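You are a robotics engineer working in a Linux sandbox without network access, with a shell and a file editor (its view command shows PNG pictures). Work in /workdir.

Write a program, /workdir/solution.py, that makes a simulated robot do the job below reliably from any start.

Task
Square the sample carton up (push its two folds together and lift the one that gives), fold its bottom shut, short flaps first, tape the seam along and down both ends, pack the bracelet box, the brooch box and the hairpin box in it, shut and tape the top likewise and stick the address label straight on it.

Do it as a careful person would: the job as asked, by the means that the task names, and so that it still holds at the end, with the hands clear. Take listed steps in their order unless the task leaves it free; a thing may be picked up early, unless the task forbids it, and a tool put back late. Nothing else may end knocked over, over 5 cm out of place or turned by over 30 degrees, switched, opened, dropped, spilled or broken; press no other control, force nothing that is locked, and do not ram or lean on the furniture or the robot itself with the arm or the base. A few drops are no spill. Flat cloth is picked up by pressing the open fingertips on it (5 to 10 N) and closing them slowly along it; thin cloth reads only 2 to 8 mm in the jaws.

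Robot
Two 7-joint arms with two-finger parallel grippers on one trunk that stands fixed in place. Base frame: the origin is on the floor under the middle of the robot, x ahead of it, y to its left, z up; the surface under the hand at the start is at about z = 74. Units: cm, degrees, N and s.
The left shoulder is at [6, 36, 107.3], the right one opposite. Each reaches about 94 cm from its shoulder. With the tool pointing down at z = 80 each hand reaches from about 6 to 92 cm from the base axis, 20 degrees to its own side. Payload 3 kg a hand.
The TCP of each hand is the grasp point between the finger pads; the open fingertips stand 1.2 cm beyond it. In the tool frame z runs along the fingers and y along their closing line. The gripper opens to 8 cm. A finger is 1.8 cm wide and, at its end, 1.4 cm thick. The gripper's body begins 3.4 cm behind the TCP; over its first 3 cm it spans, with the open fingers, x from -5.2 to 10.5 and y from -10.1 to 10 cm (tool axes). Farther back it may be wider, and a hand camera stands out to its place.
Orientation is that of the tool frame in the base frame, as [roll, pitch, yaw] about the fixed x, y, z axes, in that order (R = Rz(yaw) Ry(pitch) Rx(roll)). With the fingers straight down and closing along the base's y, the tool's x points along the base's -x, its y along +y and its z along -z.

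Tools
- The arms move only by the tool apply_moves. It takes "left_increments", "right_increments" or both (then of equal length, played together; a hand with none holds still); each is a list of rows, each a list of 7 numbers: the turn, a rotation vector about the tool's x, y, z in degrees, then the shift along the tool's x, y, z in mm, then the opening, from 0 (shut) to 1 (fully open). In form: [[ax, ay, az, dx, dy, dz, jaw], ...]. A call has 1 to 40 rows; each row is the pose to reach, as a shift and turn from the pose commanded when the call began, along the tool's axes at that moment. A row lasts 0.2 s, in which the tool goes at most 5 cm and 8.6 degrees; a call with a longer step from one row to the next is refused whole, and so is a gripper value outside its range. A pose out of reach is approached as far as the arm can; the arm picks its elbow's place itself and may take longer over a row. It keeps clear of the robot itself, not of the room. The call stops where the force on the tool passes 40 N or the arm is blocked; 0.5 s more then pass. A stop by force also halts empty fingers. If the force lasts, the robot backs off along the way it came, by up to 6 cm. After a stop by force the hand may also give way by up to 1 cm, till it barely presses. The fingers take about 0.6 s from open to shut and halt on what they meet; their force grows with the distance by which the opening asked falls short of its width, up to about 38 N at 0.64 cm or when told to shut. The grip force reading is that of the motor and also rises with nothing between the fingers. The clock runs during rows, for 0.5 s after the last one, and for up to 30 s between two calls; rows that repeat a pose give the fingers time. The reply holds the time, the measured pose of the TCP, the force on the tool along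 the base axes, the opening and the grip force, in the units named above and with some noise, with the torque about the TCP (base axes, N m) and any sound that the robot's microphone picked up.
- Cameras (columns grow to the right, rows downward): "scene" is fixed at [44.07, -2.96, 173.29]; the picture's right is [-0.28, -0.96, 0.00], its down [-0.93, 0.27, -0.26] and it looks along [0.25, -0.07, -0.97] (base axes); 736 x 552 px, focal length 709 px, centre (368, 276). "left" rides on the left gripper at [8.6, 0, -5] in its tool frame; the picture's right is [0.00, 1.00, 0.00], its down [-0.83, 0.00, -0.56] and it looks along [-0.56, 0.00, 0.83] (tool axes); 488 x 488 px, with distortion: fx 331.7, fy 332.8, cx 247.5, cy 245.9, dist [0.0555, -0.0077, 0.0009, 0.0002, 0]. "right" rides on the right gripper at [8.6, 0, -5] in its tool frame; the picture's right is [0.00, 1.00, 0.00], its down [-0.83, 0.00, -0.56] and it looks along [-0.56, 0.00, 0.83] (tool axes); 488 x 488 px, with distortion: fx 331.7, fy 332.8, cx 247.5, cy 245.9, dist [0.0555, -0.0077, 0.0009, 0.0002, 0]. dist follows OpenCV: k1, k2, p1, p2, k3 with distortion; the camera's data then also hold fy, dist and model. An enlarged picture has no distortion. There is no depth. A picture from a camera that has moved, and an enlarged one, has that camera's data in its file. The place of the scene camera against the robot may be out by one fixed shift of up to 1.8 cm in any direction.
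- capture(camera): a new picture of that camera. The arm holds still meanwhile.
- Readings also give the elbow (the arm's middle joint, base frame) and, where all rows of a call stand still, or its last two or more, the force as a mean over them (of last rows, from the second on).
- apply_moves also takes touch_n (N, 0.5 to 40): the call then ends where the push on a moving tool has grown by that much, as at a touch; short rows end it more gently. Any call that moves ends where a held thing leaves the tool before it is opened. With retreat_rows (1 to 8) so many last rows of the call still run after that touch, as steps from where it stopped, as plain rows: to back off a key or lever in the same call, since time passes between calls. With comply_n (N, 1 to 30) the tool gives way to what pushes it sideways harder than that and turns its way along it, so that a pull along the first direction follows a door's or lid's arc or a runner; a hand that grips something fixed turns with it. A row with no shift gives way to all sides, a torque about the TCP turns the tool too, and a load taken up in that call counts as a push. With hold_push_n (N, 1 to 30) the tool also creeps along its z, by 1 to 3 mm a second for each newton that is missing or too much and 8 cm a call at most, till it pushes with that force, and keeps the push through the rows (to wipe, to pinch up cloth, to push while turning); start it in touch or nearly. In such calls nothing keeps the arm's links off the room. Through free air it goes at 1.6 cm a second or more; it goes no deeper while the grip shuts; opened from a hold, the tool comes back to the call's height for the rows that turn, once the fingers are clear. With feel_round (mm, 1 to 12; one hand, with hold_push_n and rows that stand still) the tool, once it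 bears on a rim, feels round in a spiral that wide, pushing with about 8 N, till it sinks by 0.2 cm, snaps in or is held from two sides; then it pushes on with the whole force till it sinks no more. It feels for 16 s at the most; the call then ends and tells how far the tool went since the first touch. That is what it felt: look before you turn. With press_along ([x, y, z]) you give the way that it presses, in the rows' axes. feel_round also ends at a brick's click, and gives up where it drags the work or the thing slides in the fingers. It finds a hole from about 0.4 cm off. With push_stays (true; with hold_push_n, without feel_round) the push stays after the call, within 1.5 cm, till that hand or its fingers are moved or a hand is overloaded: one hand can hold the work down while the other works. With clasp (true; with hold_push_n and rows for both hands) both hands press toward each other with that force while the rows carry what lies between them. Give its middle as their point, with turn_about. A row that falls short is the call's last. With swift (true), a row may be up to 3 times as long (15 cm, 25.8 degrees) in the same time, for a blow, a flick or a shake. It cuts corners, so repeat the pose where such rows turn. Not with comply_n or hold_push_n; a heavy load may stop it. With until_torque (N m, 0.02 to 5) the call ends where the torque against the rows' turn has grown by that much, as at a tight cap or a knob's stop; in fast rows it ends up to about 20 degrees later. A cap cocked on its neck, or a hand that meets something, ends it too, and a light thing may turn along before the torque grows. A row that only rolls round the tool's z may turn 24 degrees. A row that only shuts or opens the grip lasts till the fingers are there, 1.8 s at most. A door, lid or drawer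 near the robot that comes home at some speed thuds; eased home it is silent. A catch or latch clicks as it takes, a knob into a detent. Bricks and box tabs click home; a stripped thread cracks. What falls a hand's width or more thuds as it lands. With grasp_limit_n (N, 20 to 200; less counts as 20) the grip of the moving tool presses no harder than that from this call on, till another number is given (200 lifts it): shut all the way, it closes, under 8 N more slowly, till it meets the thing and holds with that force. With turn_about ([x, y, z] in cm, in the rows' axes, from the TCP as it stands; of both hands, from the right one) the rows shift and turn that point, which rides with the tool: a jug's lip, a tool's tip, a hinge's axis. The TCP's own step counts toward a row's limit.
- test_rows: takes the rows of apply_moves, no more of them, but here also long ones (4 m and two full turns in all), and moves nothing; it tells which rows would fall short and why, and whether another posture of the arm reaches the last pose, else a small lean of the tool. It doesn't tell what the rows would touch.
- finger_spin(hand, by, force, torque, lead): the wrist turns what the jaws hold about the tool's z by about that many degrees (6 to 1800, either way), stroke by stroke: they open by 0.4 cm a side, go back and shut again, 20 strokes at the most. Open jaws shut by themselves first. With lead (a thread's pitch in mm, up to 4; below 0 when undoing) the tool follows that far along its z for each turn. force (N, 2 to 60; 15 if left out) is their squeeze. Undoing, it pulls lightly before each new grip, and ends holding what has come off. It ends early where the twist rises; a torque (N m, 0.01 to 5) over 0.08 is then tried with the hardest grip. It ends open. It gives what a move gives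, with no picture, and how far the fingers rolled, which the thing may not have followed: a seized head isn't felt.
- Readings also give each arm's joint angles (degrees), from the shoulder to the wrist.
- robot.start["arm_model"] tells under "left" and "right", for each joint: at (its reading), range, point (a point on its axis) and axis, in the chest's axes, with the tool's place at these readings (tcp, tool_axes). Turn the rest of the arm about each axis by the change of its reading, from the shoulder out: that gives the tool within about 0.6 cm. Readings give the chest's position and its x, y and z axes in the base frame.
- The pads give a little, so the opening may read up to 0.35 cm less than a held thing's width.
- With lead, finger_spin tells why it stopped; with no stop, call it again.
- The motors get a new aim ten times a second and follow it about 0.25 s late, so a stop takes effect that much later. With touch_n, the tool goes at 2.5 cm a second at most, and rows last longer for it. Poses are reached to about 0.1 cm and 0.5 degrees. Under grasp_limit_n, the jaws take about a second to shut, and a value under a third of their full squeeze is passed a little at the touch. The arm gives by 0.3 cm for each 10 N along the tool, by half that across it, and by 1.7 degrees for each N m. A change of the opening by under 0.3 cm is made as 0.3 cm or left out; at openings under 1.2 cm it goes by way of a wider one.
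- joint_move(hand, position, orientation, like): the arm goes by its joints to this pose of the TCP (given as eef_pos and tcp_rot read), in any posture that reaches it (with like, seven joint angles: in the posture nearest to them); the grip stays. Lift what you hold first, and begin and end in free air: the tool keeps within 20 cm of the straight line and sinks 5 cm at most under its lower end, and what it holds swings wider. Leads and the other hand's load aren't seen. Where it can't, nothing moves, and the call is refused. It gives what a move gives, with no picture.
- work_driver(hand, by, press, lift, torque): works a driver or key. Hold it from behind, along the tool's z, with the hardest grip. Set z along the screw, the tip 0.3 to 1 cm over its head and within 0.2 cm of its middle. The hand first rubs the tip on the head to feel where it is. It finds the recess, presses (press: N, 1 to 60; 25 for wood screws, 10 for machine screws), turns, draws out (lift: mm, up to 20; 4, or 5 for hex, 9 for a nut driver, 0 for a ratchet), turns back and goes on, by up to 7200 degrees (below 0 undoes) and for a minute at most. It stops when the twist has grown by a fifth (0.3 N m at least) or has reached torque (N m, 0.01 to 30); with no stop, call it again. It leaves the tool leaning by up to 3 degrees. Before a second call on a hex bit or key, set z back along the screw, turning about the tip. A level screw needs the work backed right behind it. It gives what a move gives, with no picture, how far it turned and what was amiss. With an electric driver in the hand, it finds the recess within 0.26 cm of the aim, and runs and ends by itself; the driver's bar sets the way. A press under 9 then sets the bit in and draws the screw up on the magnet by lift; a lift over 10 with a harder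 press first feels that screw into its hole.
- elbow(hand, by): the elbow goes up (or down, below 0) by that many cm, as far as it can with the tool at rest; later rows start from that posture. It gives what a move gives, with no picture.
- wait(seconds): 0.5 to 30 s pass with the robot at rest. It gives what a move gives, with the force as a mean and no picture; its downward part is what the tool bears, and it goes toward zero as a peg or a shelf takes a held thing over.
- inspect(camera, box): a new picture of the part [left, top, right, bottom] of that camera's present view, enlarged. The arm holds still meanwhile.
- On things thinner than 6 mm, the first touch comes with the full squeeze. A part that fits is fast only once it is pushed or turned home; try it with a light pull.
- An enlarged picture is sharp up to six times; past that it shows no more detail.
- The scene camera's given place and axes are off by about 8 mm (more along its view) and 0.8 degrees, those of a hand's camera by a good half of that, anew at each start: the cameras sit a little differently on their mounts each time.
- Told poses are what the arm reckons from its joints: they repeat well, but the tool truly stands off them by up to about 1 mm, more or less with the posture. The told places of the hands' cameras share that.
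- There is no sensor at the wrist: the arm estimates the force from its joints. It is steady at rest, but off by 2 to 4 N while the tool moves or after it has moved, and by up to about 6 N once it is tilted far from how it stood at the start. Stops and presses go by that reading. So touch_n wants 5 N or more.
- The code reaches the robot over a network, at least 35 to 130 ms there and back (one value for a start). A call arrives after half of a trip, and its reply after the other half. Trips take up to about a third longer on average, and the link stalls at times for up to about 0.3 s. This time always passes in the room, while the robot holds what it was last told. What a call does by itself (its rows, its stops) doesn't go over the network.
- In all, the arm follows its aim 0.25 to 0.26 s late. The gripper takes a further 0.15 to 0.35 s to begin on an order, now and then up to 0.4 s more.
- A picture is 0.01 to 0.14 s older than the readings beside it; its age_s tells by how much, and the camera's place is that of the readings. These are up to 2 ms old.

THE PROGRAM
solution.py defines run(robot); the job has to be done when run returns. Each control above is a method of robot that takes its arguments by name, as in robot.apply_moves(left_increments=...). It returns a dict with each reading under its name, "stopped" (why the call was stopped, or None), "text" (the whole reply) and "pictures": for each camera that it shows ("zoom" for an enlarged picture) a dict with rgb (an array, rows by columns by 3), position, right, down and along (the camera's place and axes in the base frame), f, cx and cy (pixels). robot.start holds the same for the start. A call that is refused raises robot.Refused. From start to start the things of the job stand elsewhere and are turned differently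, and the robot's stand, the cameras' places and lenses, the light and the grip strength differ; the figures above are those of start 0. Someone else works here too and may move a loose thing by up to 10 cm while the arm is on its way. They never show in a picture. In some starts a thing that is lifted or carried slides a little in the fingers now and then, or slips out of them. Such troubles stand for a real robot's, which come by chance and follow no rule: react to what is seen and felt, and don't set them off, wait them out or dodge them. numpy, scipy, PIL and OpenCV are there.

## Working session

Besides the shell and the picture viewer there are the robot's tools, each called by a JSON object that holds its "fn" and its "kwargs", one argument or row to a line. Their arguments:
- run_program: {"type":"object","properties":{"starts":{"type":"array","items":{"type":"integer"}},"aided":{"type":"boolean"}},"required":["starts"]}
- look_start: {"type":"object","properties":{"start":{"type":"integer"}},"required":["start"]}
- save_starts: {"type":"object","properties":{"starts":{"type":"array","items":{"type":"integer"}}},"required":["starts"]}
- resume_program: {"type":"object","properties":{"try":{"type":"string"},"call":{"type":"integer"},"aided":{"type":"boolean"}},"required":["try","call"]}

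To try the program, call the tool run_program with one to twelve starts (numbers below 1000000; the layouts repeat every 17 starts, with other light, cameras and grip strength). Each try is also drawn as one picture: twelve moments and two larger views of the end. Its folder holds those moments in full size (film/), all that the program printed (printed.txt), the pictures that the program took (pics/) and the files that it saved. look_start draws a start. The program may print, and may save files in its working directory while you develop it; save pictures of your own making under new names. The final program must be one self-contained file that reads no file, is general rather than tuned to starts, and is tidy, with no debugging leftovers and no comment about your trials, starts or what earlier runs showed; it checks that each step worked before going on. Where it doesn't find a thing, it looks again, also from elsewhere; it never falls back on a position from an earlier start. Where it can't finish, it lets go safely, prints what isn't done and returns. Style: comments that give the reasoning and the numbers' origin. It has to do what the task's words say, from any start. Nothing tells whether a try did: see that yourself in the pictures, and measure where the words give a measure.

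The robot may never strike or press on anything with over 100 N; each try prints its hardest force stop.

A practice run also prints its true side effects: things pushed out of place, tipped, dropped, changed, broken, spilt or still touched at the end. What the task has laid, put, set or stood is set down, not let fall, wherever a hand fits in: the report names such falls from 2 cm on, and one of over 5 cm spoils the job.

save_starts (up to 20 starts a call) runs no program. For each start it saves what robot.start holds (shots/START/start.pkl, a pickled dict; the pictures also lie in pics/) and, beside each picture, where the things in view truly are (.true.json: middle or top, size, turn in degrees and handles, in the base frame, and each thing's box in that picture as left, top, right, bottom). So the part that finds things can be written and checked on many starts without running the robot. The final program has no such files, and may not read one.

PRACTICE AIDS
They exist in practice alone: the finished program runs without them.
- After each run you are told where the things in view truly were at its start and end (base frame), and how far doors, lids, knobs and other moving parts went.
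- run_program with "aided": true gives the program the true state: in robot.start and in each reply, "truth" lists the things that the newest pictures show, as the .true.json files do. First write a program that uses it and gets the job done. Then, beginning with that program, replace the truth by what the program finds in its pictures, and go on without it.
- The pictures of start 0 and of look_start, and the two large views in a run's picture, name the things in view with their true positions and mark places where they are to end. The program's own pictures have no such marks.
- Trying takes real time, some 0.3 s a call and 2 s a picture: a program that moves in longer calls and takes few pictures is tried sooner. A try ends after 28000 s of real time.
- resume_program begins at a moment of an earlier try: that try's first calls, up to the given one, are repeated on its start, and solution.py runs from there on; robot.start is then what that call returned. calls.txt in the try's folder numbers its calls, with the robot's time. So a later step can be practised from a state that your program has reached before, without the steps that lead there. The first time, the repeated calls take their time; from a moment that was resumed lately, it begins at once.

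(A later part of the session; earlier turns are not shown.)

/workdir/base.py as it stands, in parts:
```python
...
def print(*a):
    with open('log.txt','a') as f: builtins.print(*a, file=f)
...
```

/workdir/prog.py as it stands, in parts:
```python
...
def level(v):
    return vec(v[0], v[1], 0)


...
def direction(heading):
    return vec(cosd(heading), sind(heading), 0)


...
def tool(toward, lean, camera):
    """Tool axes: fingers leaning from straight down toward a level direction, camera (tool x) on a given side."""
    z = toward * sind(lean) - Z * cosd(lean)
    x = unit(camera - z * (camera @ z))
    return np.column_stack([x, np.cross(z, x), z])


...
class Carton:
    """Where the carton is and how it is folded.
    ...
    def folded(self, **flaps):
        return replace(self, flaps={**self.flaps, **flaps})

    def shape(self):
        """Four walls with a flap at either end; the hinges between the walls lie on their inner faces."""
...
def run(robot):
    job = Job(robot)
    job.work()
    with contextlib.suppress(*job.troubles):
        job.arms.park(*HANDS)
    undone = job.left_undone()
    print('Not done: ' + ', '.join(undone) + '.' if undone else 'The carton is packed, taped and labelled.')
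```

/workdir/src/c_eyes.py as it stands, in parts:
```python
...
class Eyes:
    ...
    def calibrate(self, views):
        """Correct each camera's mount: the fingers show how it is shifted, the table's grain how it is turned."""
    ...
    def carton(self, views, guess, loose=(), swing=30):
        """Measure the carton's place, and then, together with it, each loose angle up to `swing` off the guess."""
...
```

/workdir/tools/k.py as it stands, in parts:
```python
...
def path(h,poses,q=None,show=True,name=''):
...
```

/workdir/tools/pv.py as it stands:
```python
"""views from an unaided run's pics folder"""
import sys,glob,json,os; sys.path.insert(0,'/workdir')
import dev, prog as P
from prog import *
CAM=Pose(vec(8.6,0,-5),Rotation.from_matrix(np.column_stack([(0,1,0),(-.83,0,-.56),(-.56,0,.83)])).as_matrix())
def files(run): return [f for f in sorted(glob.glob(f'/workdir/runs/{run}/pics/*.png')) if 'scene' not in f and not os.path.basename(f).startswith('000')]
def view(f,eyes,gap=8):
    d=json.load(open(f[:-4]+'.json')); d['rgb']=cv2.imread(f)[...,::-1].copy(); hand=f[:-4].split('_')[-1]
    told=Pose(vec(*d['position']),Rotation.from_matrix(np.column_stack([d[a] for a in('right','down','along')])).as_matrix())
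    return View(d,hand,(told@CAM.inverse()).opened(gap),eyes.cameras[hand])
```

```bash
cd /workdir; python3 - <<'EOF'
import glob,cv2,numpy as np
ims=[]
for r in sorted(glob.glob('/workdir/runs/128_start*')):
    f=sorted(glob.glob(r+'/film/11_*.png'))[0]
    im=cv2.imread(f); print(im.shape) if not ims else None
    im=cv2.resize(im,(620,int(620*im.shape[0]/im.shape[1])),interpolation=cv2.INTER_AREA); cv2.putText(im,r[-3:],(5,50),0,.8,(0,0,255),2); ims.append(im)
cv2.imwrite('/workdir/view/end.jpg',np.vstack([np.hstack(ims[i:i+3]) for i in range(0,12,3)]))
EOF
ls runs/128_start194/pics | tr '\n' ' '; grep -n capture runs/128_start194/calls.txt | tr '\n' ' '
```

```text
(400, 640, 3)
000_left.json 000_left.png 000_right.json 000_right.png 000_scene.json 000_scene.png 006_left.json 006_left.png 007_right.json 007_right.png 011_left.json 011_left.png 012_right.json 012_right.png 015_left.json 015_left.png 016_right.json 016_right.png 035_left.json 035_left.png 037_left.json 037_left.png 048_left.json 048_left.png 054_left.json 054_left.png 056_left.json 056_left.png 068_left.json 068_left.png 073_right.json 073_right.png 084_right.json 084_right.png 089_left.json 089_left.png 090_right.json 090_right.png 109_left.json 109_left.png 110_right.json 110_right.png 128_left.json 128_left.png 129_right.json 129_right.png 158_left.json 158_left.png 159_right.json 159_right.png 174_left.json 174_left.png 175_right.json 175_right.png 188_left.json 188_left.png 196_right.json 196_right.png 200_right.json 200_right.png 214_left.json 214_left.png 215_right.json 215_right.png 227_right.json 227_right.png 246_right.json 246_right.png 252_left.json 252_left.png 253_right.json 253_right.png 267_left.json 267_left.png 268_right.json 268_right.png 278_left.json 278_left.png 279_right.json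 279_right.png 281_right.json 281_right.png 285_left.json 285_left.png 287_left.json 287_left.png 292_left.json 292_left.png 293_right.json 293_right.png 298_left.json 298_left.png 300_right.json 300_right.png 305_left.json 305_left.png 307_left.json 307_left.png 313_left.json 313_left.png 314_right.json 314_right.png 319_left.json 319_left.png 321_right.json 321_right.png 327_left.json 327_left.png 329_left.json 329_left.png 333_left.json 333_left.png 334_right.json 334_right.png 339_left.json 339_left.png 355_left.json 355_left.png 356_right.json 356_right.png 359_left.json 359_left.png 360_right.json 360_right.png 364_left.json 364_left.png 365_right.json 365_right.png 368_left.json 368_left.png 369_right.json 369_right.png 372_left.json 372_left.png 373_right.json 373_right.png 376_left.json 376_left.png 377_right.json 377_right.png 391_left.json 391_left.png 392_right.json 392_right.png 405_left.json 405_left.png 412_right.json 412_right.png 417_right.json 417_right.png 430_left.json 430_left.png 431_right.json 431_right.png 443_right.json 443_right.png 461_right.json 461_right.png 466_left.json 466_left.png 467_right.json 467_right.png 472_left.json 472_left.png 478_right.json 478_right.png 502_left.json 502_left.png 503_right.json 503_right.png 5:5 5.3 s capture 6:6 5.5 s capture 9:9 11.8 s capture 10:10 11.9 s capture 13:13 16.0 s capture 14:14 16.1 s capture 28:28 55.1 s capture 30:30 57.1 s capture 38:38 80.0 s capture 43:43 90.1 s capture 45:45 92.1 s capture 53:53 115.9 s capture 57:57 122.0 s capture 66:66 139.1 s capture 70:70 147.0 s capture 71:71 147.1 s capture 86:86 187.1 s capture 87:87 187.2 s capture 102:102 221.1 s capture 103:103 221.2 s capture 127:127 299.5 s capture 128:128 299.6 s capture 141:141 335.5 s capture 142:142 335.6 s capture 153:153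 370.6 s capture 160:160 381.9 s capture 164:164 389.4 s capture 177:177 416.0 s capture 178:178 416.1 s capture 189:189 440.5 s capture 206:206 492.5 s capture 211:211 503.4 s capture 212:212 503.5 s capture 225:225 542.2 s capture 226:226 542.3 s capture 235:235 566.0 s capture 236:236 566.1 s capture 238:238 570.2 s capture 242:242 578.1 s capture 244:244 580.0 s capture 248:248 595.8 s capture 249:249 595.9 s capture 254:254 605.5 s capture 256:256 607.2 s capture 261:261 614.3 s capture 263:263 616.2 s capture 268:268 636.1 s capture 269:269 636.3 s capture 274:274 646.4 s capture 276:276 647.4 s capture 281:281 657.4 s capture 283:283 659.4 s capture 287:287 672.9 s capture 288:288 673.0 s capture 293:293 683.1 s capture 308:308 712.1 s capture 309:309 712.2 s capture 312:312 723.0 s capture 313:313 723.1 s capture 316:316 727.8 s capture 317:317 727.9 s capture 320:320 733.6 s capture 321:321 733.7 s capture 324:324 740.0 s capture 325:325 740.1 s capture 328:328 744.3 s capture 329:329 744.5 s capture 342:342 813.3 s capture 343:343 813.4 s capture 355:355 851.6 s capture 362:362 862.8 s capture 366:366 870.5 s capture 379:379 895.5 s capture 380:380 895.7 s capture 391:391 919.8 s capture 408:408 970.5 s capture 413:413 980.0 s capture 414:414 980.2 s capture 419:419 989.2 s capture 425:425 1001.8 s capture 448:448 1051.3 s capture 449:449 1051.5 s capture 
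```

View /workdir/view/end.jpg

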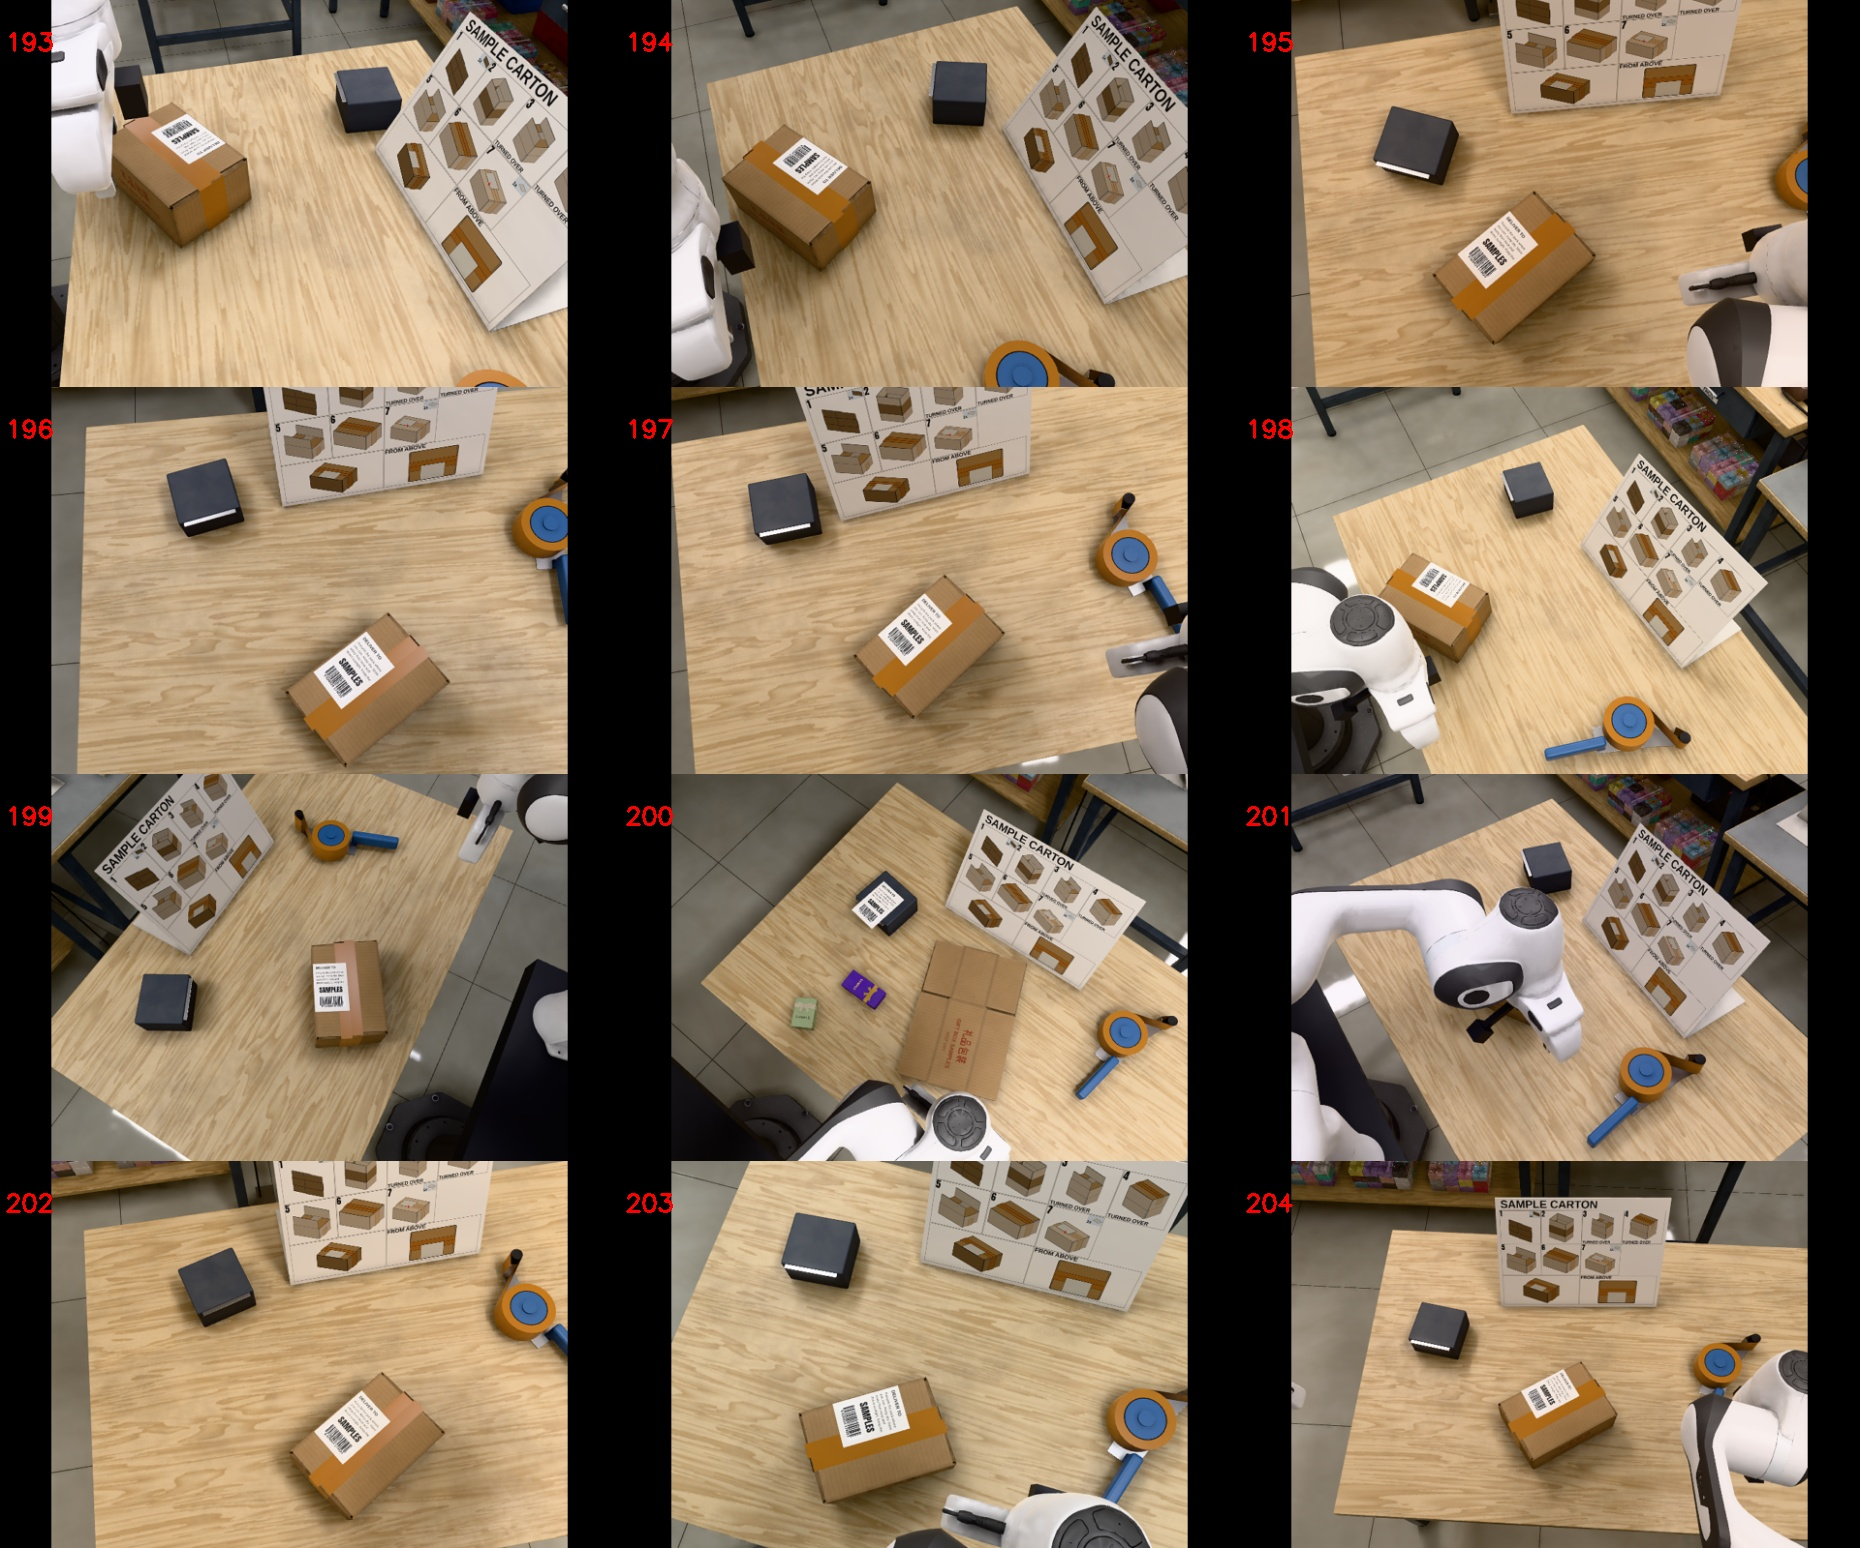

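```bash
cd /workdir; sed -n 286,310p runs/128_start194/calls.txt; python3 - <<'EOF'
import glob,cv2,numpy as np
fs=['runs/128_start194/pics/'+n+'.png' for n in('339_left','355_left','356_right','359_left','360_right','368_left')]+sorted(glob.glob('runs/128_start201/pics/*.png'))[-2:]
ims=[cv2.imread(f) for f in fs]
cv2.imwrite('/workdir/view/m.jpg',np.vstack([np.hstack(ims[i:i+4]) for i in (0,4)]))
EOF
cat src/a_base.py | sed -n 1,400p
```

```text
286 672.8 s apply_moves
287 672.9 s capture
288 673.0 s capture
289 675.8 s apply_moves
290 678.6 s apply_moves
291 680.6 s apply_moves
292 683.0 s apply_moves
293 683.1 s capture
294 683.9 s apply_moves
295 686.1 s joint_move
296 688.8 s joint_move
297 690.9 s apply_moves
298 693.3 s apply_moves
299 695.1 s apply_moves
300 696.9 s apply_moves
301 698.3 s apply_moves
302 700.1 s apply_moves
303 701.9 s apply_moves
304 703.3 s apply_moves
305 705.1 s apply_moves
306 707.8 s joint_move
307 712.0 s joint_move
308 712.1 s capture
309 712.2 s capture
310 717.5 s joint_move
"""Set up a folding carton, pack three gift boxes in it, tape it shut and label it.

Lengths are in cm, angles in degrees, forces in N, all in the robot's base frame.
Everything is found with the two hand cameras, which are first calibrated on the table.
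"""
import collections
import contextlib
import copy
import functools
import itertools
import math
from dataclasses import dataclass, field, replace

import cv2
import numpy as np
from scipy import ndimage
from scipy.optimize import least_squares
from scipy.spatial import ConvexHull
from scipy.spatial.transform import Rotation

X, Y, Z = np.eye(3)
HANDS = ('left', 'right')
OTHER = {'left': 'right', 'right': 'left'}
TABLE = 74.0
SHOULDER = {'left': np.array([6.0, 36.0, 107.3]), 'right': np.array([6.0, -36.0, 107.3])}
OPEN = 8.0      # the jaws' full opening
TIP = 1.2       # the fingertips stand this far beyond the TCP


class Snag(Exception):
    """A step did not go as planned."""


class Slip(Snag):
    """A held thing has left the fingers."""


# ---------------------------------------------------------------- geometry

def vec(*values):
    return np.array(values, float)


def first(items):
    return items[0]


def unit(v):
    return np.asarray(v, float) / np.linalg.norm(v)


def level(v):
    return vec(v[0], v[1], 0)


def sind(angle):
    return math.sin(math.radians(angle))


def cosd(angle):
    return math.cos(math.radians(angle))


def wrap(angle, period=360):
    return (angle + period / 2) % period - period / 2


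def direction(heading):
    return vec(cosd(heading), sind(heading), 0)


def heading_of(v):
    return math.degrees(math.atan2(v[1], v[0]))


def turned(axis, angle):
    return cv2.Rodrigues(unit(axis) * math.radians(angle))[0]


def rotvec(R):
    return Rotation.from_matrix(R).as_rotvec(degrees=True)


def angle_between(Ra, Rb):
    return float(np.linalg.norm(rotvec(Ra.T @ Rb)))


def tool(toward, lean, camera):
    """Tool axes: fingers leaning from straight down toward a level direction, camera (tool x) on a given side."""
    z = toward * sind(lean) - Z * cosd(lean)
    x = unit(camera - z * (camera @ z))
    return np.column_stack([x, np.cross(z, x), z])


def upright(camera):
    """Tool axes with the fingers straight down."""
    return tool(X, 0, camera)


@dataclass
class Pose:
    """A place and axes; for a hand also the opening of its jaws (None leaves it as it is)."""
    p: np.ndarray
    R: np.ndarray
    gap: float = None

    def __add__(self, shift):
        return Pose(self.p + shift, self.R, self.gap)

    def __matmul__(self, other):
        return Pose(self.p + self.R @ other.p, self.R @ other.R, other.gap)

    def inverse(self):
        return Pose(-self.R.T @ self.p, self.R.T)

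    def place(self, points):
        return np.asarray(points, float) @ self.R.T + self.p

    def at_height(self, z):
        return Pose(vec(self.p[0], self.p[1], z), self.R, self.gap)

    def opened(self, gap):
        return Pose(self.p, self.R, gap)

    @property
    def heading(self):
        return heading_of(self.R[:, 0])

    @property
    def angles(self):
        return Rotation.from_matrix(self.R).as_euler('xyz', degrees=True)


def lying_at(p, heading):
    return Pose(np.asarray(p, float), turned(Z, heading))


def posed(p, angles):
    """The pose with this roll, pitch and yaw."""
    return Pose(np.asarray(p, float), Rotation.from_euler('xyz', angles, degrees=True).as_matrix())


def tip_at(point, R, edge, gap):
    """The pose that puts the fingertips' end, `edge` along tool x from their middle, on a point."""
    return Pose(point - R @ vec(edge, 0, TIP), R, gap)


def patch(middle, heading, length, width):
    """A block over a rectangle of the table."""
    return lying_at(level(middle) + TABLE * Z, heading), vec(length, width, 20)


def clearance(points, blocks):
    """Least distance from points to blocks (pose of the middle, size); below 0 inside one."""
    least = math.inf
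    for pose, size in blocks:
        q = np.abs((points - pose.p) @ pose.R) - np.asarray(size) / 2
        least = min(least, (np.linalg.norm(np.maximum(q, 0), axis=1) + np.minimum(q.max(axis=1), 0)).min())
    return least


# ---------------------------------------------------------------- arms

class Arms:
    """Moves in the base frame, on top of the robot's tool-frame rows."""

    PARK = {'left': Pose(vec(45, 42, 108), upright(-X)), 'right': Pose(vec(45, -45, 108), upright(-X))}

    def __init__(self, robot):
        self.robot = robot
        self.readings = robot.start
        self.aim = {hand: self.pose(hand) for hand in HANDS}

    def call(self, control, **arguments):
        reply = getattr(self.robot, control)(**arguments)
        if 'left_eef_pos' in reply:
            self.readings = reply
        return reply

    @staticmethod
    def snag(stopped):
        return (Slip if 'left the tool' in stopped else Snag)(stopped)

    def pose(self, hand):
        return posed(self.readings[hand + '_eef_pos'], self.readings[hand + '_tcp_rot']).opened(self.width(hand))

    def width(self, hand):
        return self.readings[hand + '_gripper_width']

    def wait(self, seconds):
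        self.call('wait', seconds=seconds)

    def rows(self, ways, step, turn):
        """Cut the hands' ways into equally many poses, each within step and turn of the last."""
        rows = {hand: [self.aim[hand]] for hand in ways}
        for goals in zip(*ways.values()):
            legs = {hand: (rows[hand][-1], goal) for hand, goal in zip(ways, goals)}
            count = max(1, *(math.ceil(max(np.linalg.norm(b.p - a.p) / step, angle_between(a.R, b.R) / turn) - 1e-6)
                             for a, b in legs.values()))
            for hand, (a, b) in legs.items():
                swing, gap = rotvec(a.R.T @ b.R), a.gap if b.gap is None else b.gap
                for t in np.arange(1, count + 1) / count:
                    R = a.R @ Rotation.from_rotvec(swing * t, degrees=True).as_matrix()
                    rows[hand].append(Pose(a.p + t * (b.p - a.p), R, a.gap + t * (gap - a.gap)))
        return {hand: poses[1:] for hand, poses in rows.items()}

    def move(self, ways, step=3.0, turn=7.0, settle=0, **options):
        """Go through poses ({hand: pose or list}) in straight lines; True if a touch that was asked for came."""
        rows = self.rows({hand: way if isinstance(way, list) else [way] for hand, way in ways.items()}, step, turn)
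        rows = {hand: poses + poses[-1:] * settle for hand, poses in rows.items()}
        for row in range(0, len(next(iter(rows.values()))), 40):
            increments = {}
            for hand, poses in rows.items():
                back = self.aim[hand].inverse()
                increments[hand + '_increments'] = [
                    [*map(float, rotvec(q.R)), *map(float, 10 * q.p), float(np.clip(q.gap / OPEN, 0, 1))]
                    for q in (back @ pose for pose in poses[row:row + 40])]
            stopped = self.call('apply_moves', **increments, **options)['stopped']
            for hand, poses in rows.items():
                self.aim[hand] = poses[row:row + 40][-1]
            short = [hand for hand in rows if np.linalg.norm(self.pose(hand).p - self.aim[hand].p) > 1.6
                     or angle_between(self.pose(hand).R, self.aim[hand].R) > 6]
            if stopped or short:
                for hand in rows:
                    self.aim[hand] = self.pose(hand).opened(self.aim[hand].gap)
                if stopped and 'touch_n' in options and 'as was asked' in stopped:
                    return True
                raise self.snag(stopped or f'the {short[0]} hand fell short of its pose')
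        return False

    def go(self, hand, way, **options):
        return self.move({hand: way}, **options)

    def together(self, stations, **options):
        """Take both hands through a list of {hand: pose}."""
        return self.move({hand: [poses[hand] for poses in stations] for hand in HANDS}, **options)

    def shift(self, hand, by, **options):
        return self.go(hand, self.aim[hand] + by, **options)

    def grip(self, hand, gap, **options):
        self.aim[hand] = self.aim[hand].opened(gap)
        self.go(hand, self.aim[hand], settle=5, **options)

    def within_reach(self, hand, pose):
        """The pose, drawn toward the shoulder where the reach ends."""
        while self.spare_reach(hand, pose) < -0.5:
            pose += unit(level(SHOULDER[hand] - pose.p)) / 2
        return pose

    def column(self, hand, pose, z):
        """The way up from a pose to height z."""
        return [self.within_reach(hand, pose.at_height(height))
                for height in np.linspace(pose.p[2], z, math.ceil((z - pose.p[2]) / 4) + 1)[1:]]

    def follow(self, ways, **options):
        """Move along ways of unequal length; a hand that is through waits at its end."""
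        ways = {hand: way for hand, way in ways.items() if way}
        if ways:
            count = max(map(len, ways.values()))
            self.move({hand: way + way[-1:] * (count - len(way)) for hand, way in ways.items()}, **options)

    def rise(self, z, *hands):
        low = [hand for hand in hands if self.aim[hand].p[2] < z - 1]
        self.follow({hand: self.column(hand, self.aim[hand], z) for hand in low}, step=4.5)

    def unwind(self, hand, z):
        """Raise the whole arm about its shoulder. That works even where the wrist's joints are at their limits."""
        shoulder = lying_at(SHOULDER[hand], 0)
        way = [self.aim[hand]]
        axis = np.cross(way[0].p - shoulder.p, Z)
        while way[-1].p[2] < z:
            way.append(shoulder @ Pose(0 * X, turned(axis, 3)) @ shoulder.inverse() @ way[-1])
        self.go(hand, way)

    @staticmethod
    def posture(hand, pose):
        """Joint angles near the usual elbow-up posture for a pose."""
        side = 1 if hand == 'left' else -1
        bearing = heading_of(pose.p - SHOULDER[hand])
        tilt = Rotation.align_vectors([-Z], [pose.R[:, 2]])[0]
        # Joint 7 runs from -209 to 119 and follows the tool's yaw against the arm's bearing.
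        roll = wrap(side * (heading_of(-tilt.apply(pose.R[:, 0])) - bearing) + 45) - 45
        return [-side * bearing, 15, 0, 120, 0, 50, roll]

    def swing(self, hand, pose, like=None):
        """Go by the joints, which also sets the arm's posture."""
        ask = functools.partial(self.call, 'joint_move', hand=hand, position=[float(x) for x in pose.p],
                                orientation=[float(x) for x in pose.angles],
                                like=[float(x) for x in like or self.posture(hand, pose)])
        # The robot's search for a way is partly random, so a refusal only counts the fourth time.
        for _ in range(3):
            with contextlib.suppress(self.robot.Refused):
                reply = ask()
                break
        else:
            reply = ask()
        self.aim[hand] = (self.pose(hand) if reply['stopped'] else pose).opened(self.aim[hand].gap)
        if reply['stopped']:
            raise self.snag(reply['stopped'])

    def lower_elbow(self, hand, z):
        """In straight moves the elbow creeps upward, which takes the wrist through its singular posture."""
        by = z - self.readings[hand + '_elbow'][2]
        if by < -2:
            self.call('elbow', hand=hand, by=float(by))

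    def hop(self, goals, high, like=None):
        """Up, across by the joints and straight down to the goals."""
        self.rise(high, *goals)
        ways = {hand: self.column(hand, goal, max(high, goal.p[2]))[::-1] + [goal] for hand, goal in goals.items()}
        # The hand whose goal lies clearer of the other hand goes first.
        order = sorted(goals, key=lambda hand: -np.linalg.norm(ways[hand][0].p - self.aim[OTHER[hand]].p))
        for hand in order:
            try:
                self.swing(hand, ways[hand][0], like and like.get(hand))
            except self.robot.Refused:
                # No direct way: a hand that is still to move steps aside, and this one starts afresh.
                for other in order[order.index(hand):][::-1]:
                    self.swing(other, self.PARK[other].at_height(high))
                self.swing(hand, ways[hand][0], like and like.get(hand))
        self.follow({hand: way for hand, way in ways.items()
                     if len(way) > 1 or way[0].gap not in (None, self.aim[hand].gap)}, step=4.5)

    def crossing(self, hand, goal):
        """A straight way to the goal on which the hand spins in the sense that its last joint has room for."""
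        start, side = self.aim[hand], 1 if hand == 'left' else -1
        spin = (side * (self.posture(hand, goal)[6] - self.posture(hand, start)[6])
                + heading_of(goal.p - SHOULDER[hand]) - heading_of(start.p - SHOULDER[hand]))
        lean = Rotation.from_matrix((turned(Z, spin) @ start.R).T @ goal.R).as_rotvec()
        return [Pose(start.p + t * (goal.p - start.p), turned(Z, t * spin) @ start.R @ cv2.Rodrigues(t * lean)[0],
                     start.gap) for t in np.linspace(0, 1, 17)]

    def carry(self, hand, goal, load, blocks):
        """Take a load (points in the tool's axes) to over the goal, no higher than it must go: it might slip."""
        way = self.crossing(hand, goal)
        points = np.vstack([part - pose.p[2] * Z for pose in way
                            for part in (pose.place(load), self.outline(hand, pose))])
        z = max(way[0].p[2], goal.p[2])
        while clearance(points + z * Z, blocks) < 1.5 and z < 125:
            z += 1
        self.go(hand, [self.within_reach(hand, pose.at_height(z)) for pose in way], step=2.5, settle=1)

    def park(self, *hands, high=108):
        self.hop({hand: self.PARK[hand].at_height(high) for hand in hands
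                  if np.linalg.norm(self.aim[hand].p - self.PARK[hand].at_height(high).p) > 1}, high)

    def give_way(self, hand, point):
        """Park a hand, and farther out if the other one is to work at a point on its side."""
        if abs(point[1] - self.PARK[hand].p[1]) > 32:
            self.park(hand)
        else:
            self.hop({hand: self.PARK[hand] + vec(-10, math.copysign(23, self.PARK[hand].p[1]), 4)}, 108)

    def outline(self, hand, pose):
        """Points on the outside of a hand and its wrist, for judging room."""
        half = pose.gap / 2
        points = [(x, y, z) for x in (-2, 2) for y in np.linspace(-10.1, 10.1, 9) for z in (-3.4, -10)]
        points += [(x, y, z) for x, z in ((-5.2, -4.2), (6.7, -3.2), (10.5, -3.2)) for y in (-1.7, 0, 1.7)]
        points += [(x, s * (half + y), z) for x in (-0.9, 0.9) for s in (-1, 1) for y, z in ((1.4, TIP), (2.6, -3.4))]
        # The wrist's housing begins 11 cm behind the TCP, on the side of the shoulder;
        # the forearm bulges toward the other arm.
        aside = unit(np.cross(pose.R[:, 2], SHOULDER[hand] - pose.p))
        inward, inner = np.cross(aside, pose.R[:, 2]), aside if hand == 'right' else -aside
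        housing = [pose.p - back * pose.R[:, 2] + d * inward + s * inner
                   for d in (4, 8, 12, 17) for s, back in ((-5, 11), (0, 11), (5, 11), (9, 14), (13.5, 14))]
        return np.vstack([pose.place(points), housing])

    def spare_roll(self, hand, pose):
        """How much farther the last joint could turn in the usual posture."""
        return 164 - abs(self.posture(hand, pose)[6] + 45)

    @staticmethod
    def spare_reach(hand, pose):
        """How much farther the wrist, 21 cm behind the TCP, could go from the shoulder."""
        return 78.5 - np.linalg.norm(pose.p - 21 * pose.R[:, 2] - SHOULDER[hand])
```

View /workdir/view/m.jpg

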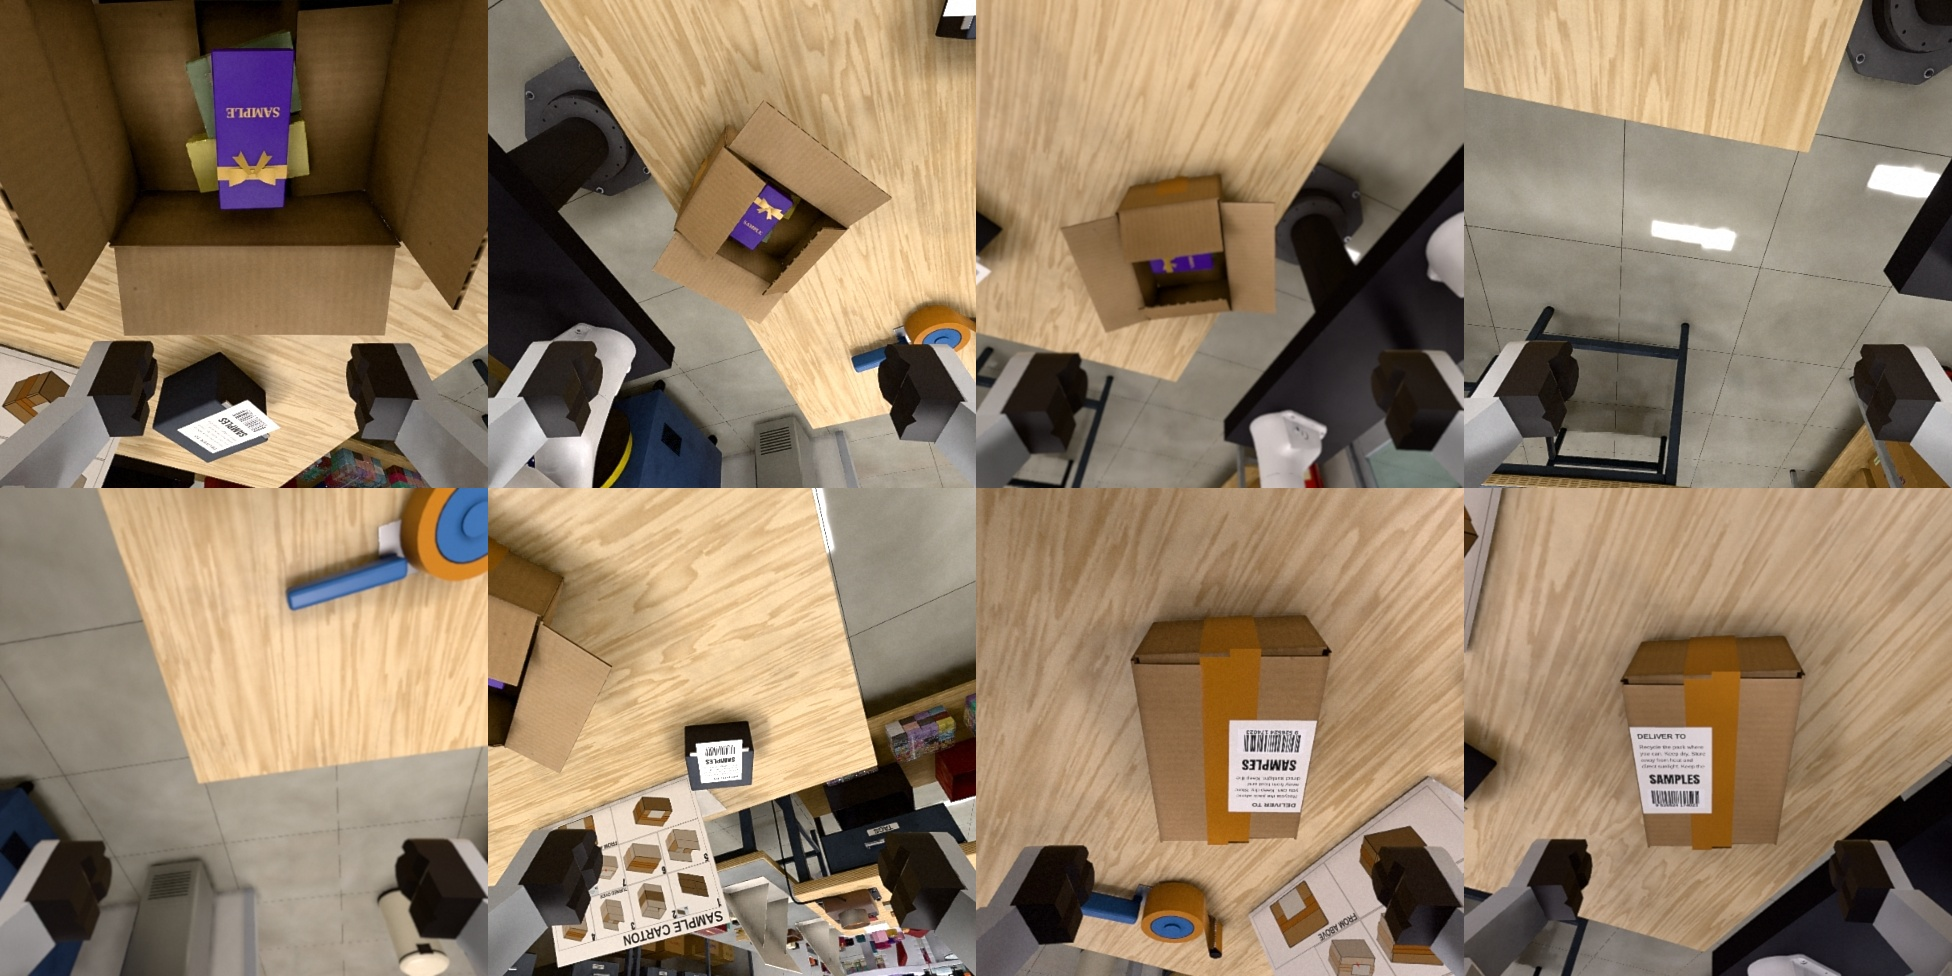

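```bash
cd /workdir; cat tools/t_held.py; cat > tools/t_short.py <<'EOF'
import sys; sys.path.insert(0,'/workdir/tools')
from pv import *
from multiprocessing import Pool
def one(run):
    fs=files(run); e=Eyes(None); V=[view(f,e) for f in fs[:6]]
    try: e.calibrate(V)
    except Snag as s: pass
    out=[]
    # views of the left hand over the open carton after packing (z=100) and the pair before it
    for i,f in enumerate(fs):
        if 'left' not in f: continue
        v=view(f,e,5.5)
        if abs(v.tool.p[2]-100)<0.3 and np.linalg.norm(v.tool.p[:2]-(55,-13))<9 and 'right' in fs[i-1]:
            k=Carton(level(v.tool.p),-60,'upright',90).folded(near=-75,far=-75)
            try:
                pair=[view(fs[i-1],e),view(fs[i-2],e,5)]
                k=e.carton(pair,k,('left','right'))
                k2=e.carton([v],k,('left','right'))
                out.append('%s pre %4.0f %4.0f post %4.0f %4.0f d %.1f'%(os.path.basename(f)[:3],k.flaps['left'],k.flaps['right'],k2.flaps['left'],k2.flaps['right'],(k2.c-k.c)@k.a))
            except Snag as s: out.append(str(s))
    return run[-3:]+' '+' | '.join(out)
if __name__=='__main__':
    runs=sorted(os.path.basename(r) for p in sys.argv[1:] for r in glob.glob(f'/workdir/runs/{p}*'))
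    for r in Pool(2).imap(one,[r for r in runs if len(files(r))>20]): print(r,flush=True)
EOF
time python3 tools/t_short.py 128 126_start173
```

```text
"""the box in the jaws just before it is lowered into the carton, and where it lands"""
import sys; sys.path.insert(0,'/workdir/tools')
from pv import *
from multiprocessing import Pool
def one(run):
    fs=files(run); e=Eyes(None)
    try: e.calibrate([view(f,e) for f in fs[:6]])
    except Snag: pass
    res=[]
    for i,f in enumerate(fs[:-2]):
        if not(f.endswith('left.png') and fs[i+1].endswith('right.png') and fs[i+2].endswith('left.png')): continue
        d=json.load(open(fs[i+2][:-4]+'.json'))
        if abs(d['position'][2]-105)>0.4: continue
        t=view(fs[i+2],e,5.4).tool; h=heading_of(t.R[:,0])
        if t.R[2,2]>-0.999 or not(40<t.p[0]<65 and -25<t.p[1]<0): continue
        for name,(al,ac,z,turn) in Job.PACKING.items():
            if abs(wrap(h-turn+60))<9:
                w=BOXES[name][1]; v=view(f,e,w); r=view(fs[i+1],e); after=view(fs[i+2],e,w+.5)
                grip=Job.box_grip(name,1,*((4.0, 0, 1.9) if name == 'bracelet' else (1.3, 20, 1.2)))
                def pose(p): return v.tool@Pose(vec(p[0],0,p[1]),turned(Y,p[2]))@grip.inverse()
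                fo=fit([v,r],lambda p: box_shape(name).at(pose(p)),[(0,0,0),(0,0,-20)],(1.5,1,15))
                hd=h-turn; c=level(t.p)-al*direction(hd)-ac*direction(hd+90); k=Carton(c,wrap(hd),'upright',92.6).folded(near=-75,far=-75)
                k2=e.carton([after],k)
                zz=TABLE+0.95+BOXES[name][2]/2+(3.4 if name=='bracelet' else 0)
                f2=fit([after],lambda p: replace(box_shape(name),spots=np.zeros((0,3))).at(lying_at((p[0],p[1],zz),p[2])),[(*(c+(ac if name!='bracelet' else 0)*k.n)[:2],h)],(3,2,12))
                dd=vec(*f2.values[:2],0)-k2.c
                res.append((name,run,os.path.basename(f),'held',fo.values.round(2),'e%.2f'%fo.edges,'carton moved %.2f %.2f %.1f'%((k2.c-c)@k.a,(k2.c-c)@k.n,k2.heading-k.heading),'lands %.1f %.1f'%(dd@k.a,dd@k.n)))
    return res
if __name__=='__main__':
    runs=sorted(os.path.basename(r) for p in sys.argv[1:] for r in glob.glob(f'/workdir/runs/{p}*'))
    runs=[r for r in runs if len(files(r))>20]
    R=sum(Pool(2).map(one,runs),[])
    for n in ('brooch','hairpin'):
        for r in R:
            if r[0]==n: print(*r)
173 322 pre   -5   -1 post  -32    0 d 0.3 | 343 pre   -3   -0 post    1  -55 d -0.7 | 363 pre   28    1 post   24    0 d -0.1
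193 295 pre   -5    1 post   -9    1 d 0.4 | 316 pre   -3    1 post    1   -4 d -0.6 | 336 pre   38    2 post   25    2 d -0.0
194 298 pre   10   -1 post   15   -2 d -0.1 | 319 pre   -5    1 post    1  -46 d -0.7 | 339 pre   26   -0 post   27   -1 d 0.2
195 347 pre   -5   -0 post  -23   -1 d 0.1 | 368 pre   -1    0 post   -0   11 d -0.6 | 389 pre   27    1 post   25    3 d -0.0
196 291 pre   -4   -0 post  -18    1 d 0.3 | 313 pre   -3    2 post   -0  -13 d -0.8 | 334 pre   -4    1 post   26    1 d -0.0
197 291 pre   -3    1 post  -13   -1 d -0.1 | 320 pre   -4    1 post   -1  -14 d -0.5 | 341 pre   19    3 post   27    2 d -0.1
198 287 pre   -8    3 post  -35   -0 d -0.2 | 308 pre   -3    3 post    1  -17 d -0.9 | 328 pre   -4    2 post   -5    3 d -0.1
199 284 pre   -6    1 post  -20   -2 d 0.0 | 305 pre   -1    1 post    0   13 d -0.5 | 326 pre   -3    3 post   -4    3 d 0.1
200 
201 277 pre   -4   -1 post  -50   -2 d -0.1 | 298 pre   -5    0 post   -1  -41 d -0.5 | 318 pre    1   26 post   26   44 d 0.0
202 342 pre   -5    1 post   -2   -2 d -0.1 | 363 pre    7   -0 post   -0  -42 d -0.5 | 384 pre   -2   -0 post   27   29 d 0.3
203 342 pre   14   -2 post   25   -1 d 0.2 | 363 pre   -2   -0 post   -3   27 d 0.1 | 383 pre   -4    1 post   26    1 d -0.0
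204 290 pre   -5    2 post   23   -0 d -0.2 | 311 pre   -0    0 post    0  -30 d -0.7 | 332 pre   -1    1 post   -3   28 d 0.1
real	1m24.361s
user	2m43.018s
sys	0m2.783s
```

```bash
cd /workdir; cat > /tmp/t.py <<'EOF'
import sys; sys.path.insert(0,'/workdir/tools')
from pv import *
for run in ('128_start194','126_start173'):
    fs=files(run); e=Eyes(None); e.calibrate([view(f,e) for f in fs[:6]])
    i=[i for i,f in enumerate(fs) if abs(view(f,e).tool.p[2]-122)<.5][0]
    print(run,fs[i],fs[i-1])
    last=view(fs[i-1],e,5.5)
    k0=Carton(level(last.tool.p)-1.25*direction(30),-60,'upright',92.6).folded(near=-75,far=-75)
    k1=e.carton([view(fs[i-2],e),view(fs[i-3],e,5)],k0); k2=e.carton([last],k0)
    print('before',k1.c.round(1),round(k1.heading,1),'after packing',k2.c.round(1),round(k2.heading,1))
    V=[view(f,e) for f in fs[i:i+12]]
    k=e.carton(V,k0,('skew','left','right','near','far'),120)
    print(k.c.round(1),round(k.heading,1),round(k.skew,1),{a:round(b) for a,b in k.flaps.items()})
    ims=[]
    for v,f in [(last,fs[i-1])]+list(zip(V,fs[i:]))[:2]:
        im=cv2.resize(cv2.imread(f),None,fx=1.3,fy=1.3); ims.append(im)
    cv2.imwrite(f'/tmp/{run}.png',np.hstack(ims))
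cv2.imwrite('/workdir/view/m.jpg',np.vstack([cv2.imread(f'/tmp/{r}.png') for r in ('128_start194','126_start173')]))
EOF
python3 /tmp/t.py; cat runs/126_start173/printed.txt
```

```text
128_start194 /workdir/runs/128_start194/pics/355_left.png /workdir/runs/128_start194/pics/339_left.png
before [ 54.4 -15.5   0. ] -60.1 after packing [ 54.4 -15.4   0. ] -60.1
[ 54.3 -15.2   0. ] -59.7 92.1 {'left': 60, 'right': 51, 'near': -78, 'far': -73}
126_start173 /workdir/runs/126_start173/pics/379_left.png /workdir/runs/126_start173/pics/363_left.png
before [ 54.9 -15.3   0. ] -59.9 after packing [ 54.8 -15.2   0. ] -60.0
[ 55.  -15.3   0. ] -59.7 92.2 {'left': 63, 'right': 53, 'near': -77, 'far': -73}
Setback: stopped in row 6 (right hand): the force on the tool passed its limit at 46 N (the readings are from after the stop); the commanded pose is now the measured one
The carton is packed, taped and labelled.
```

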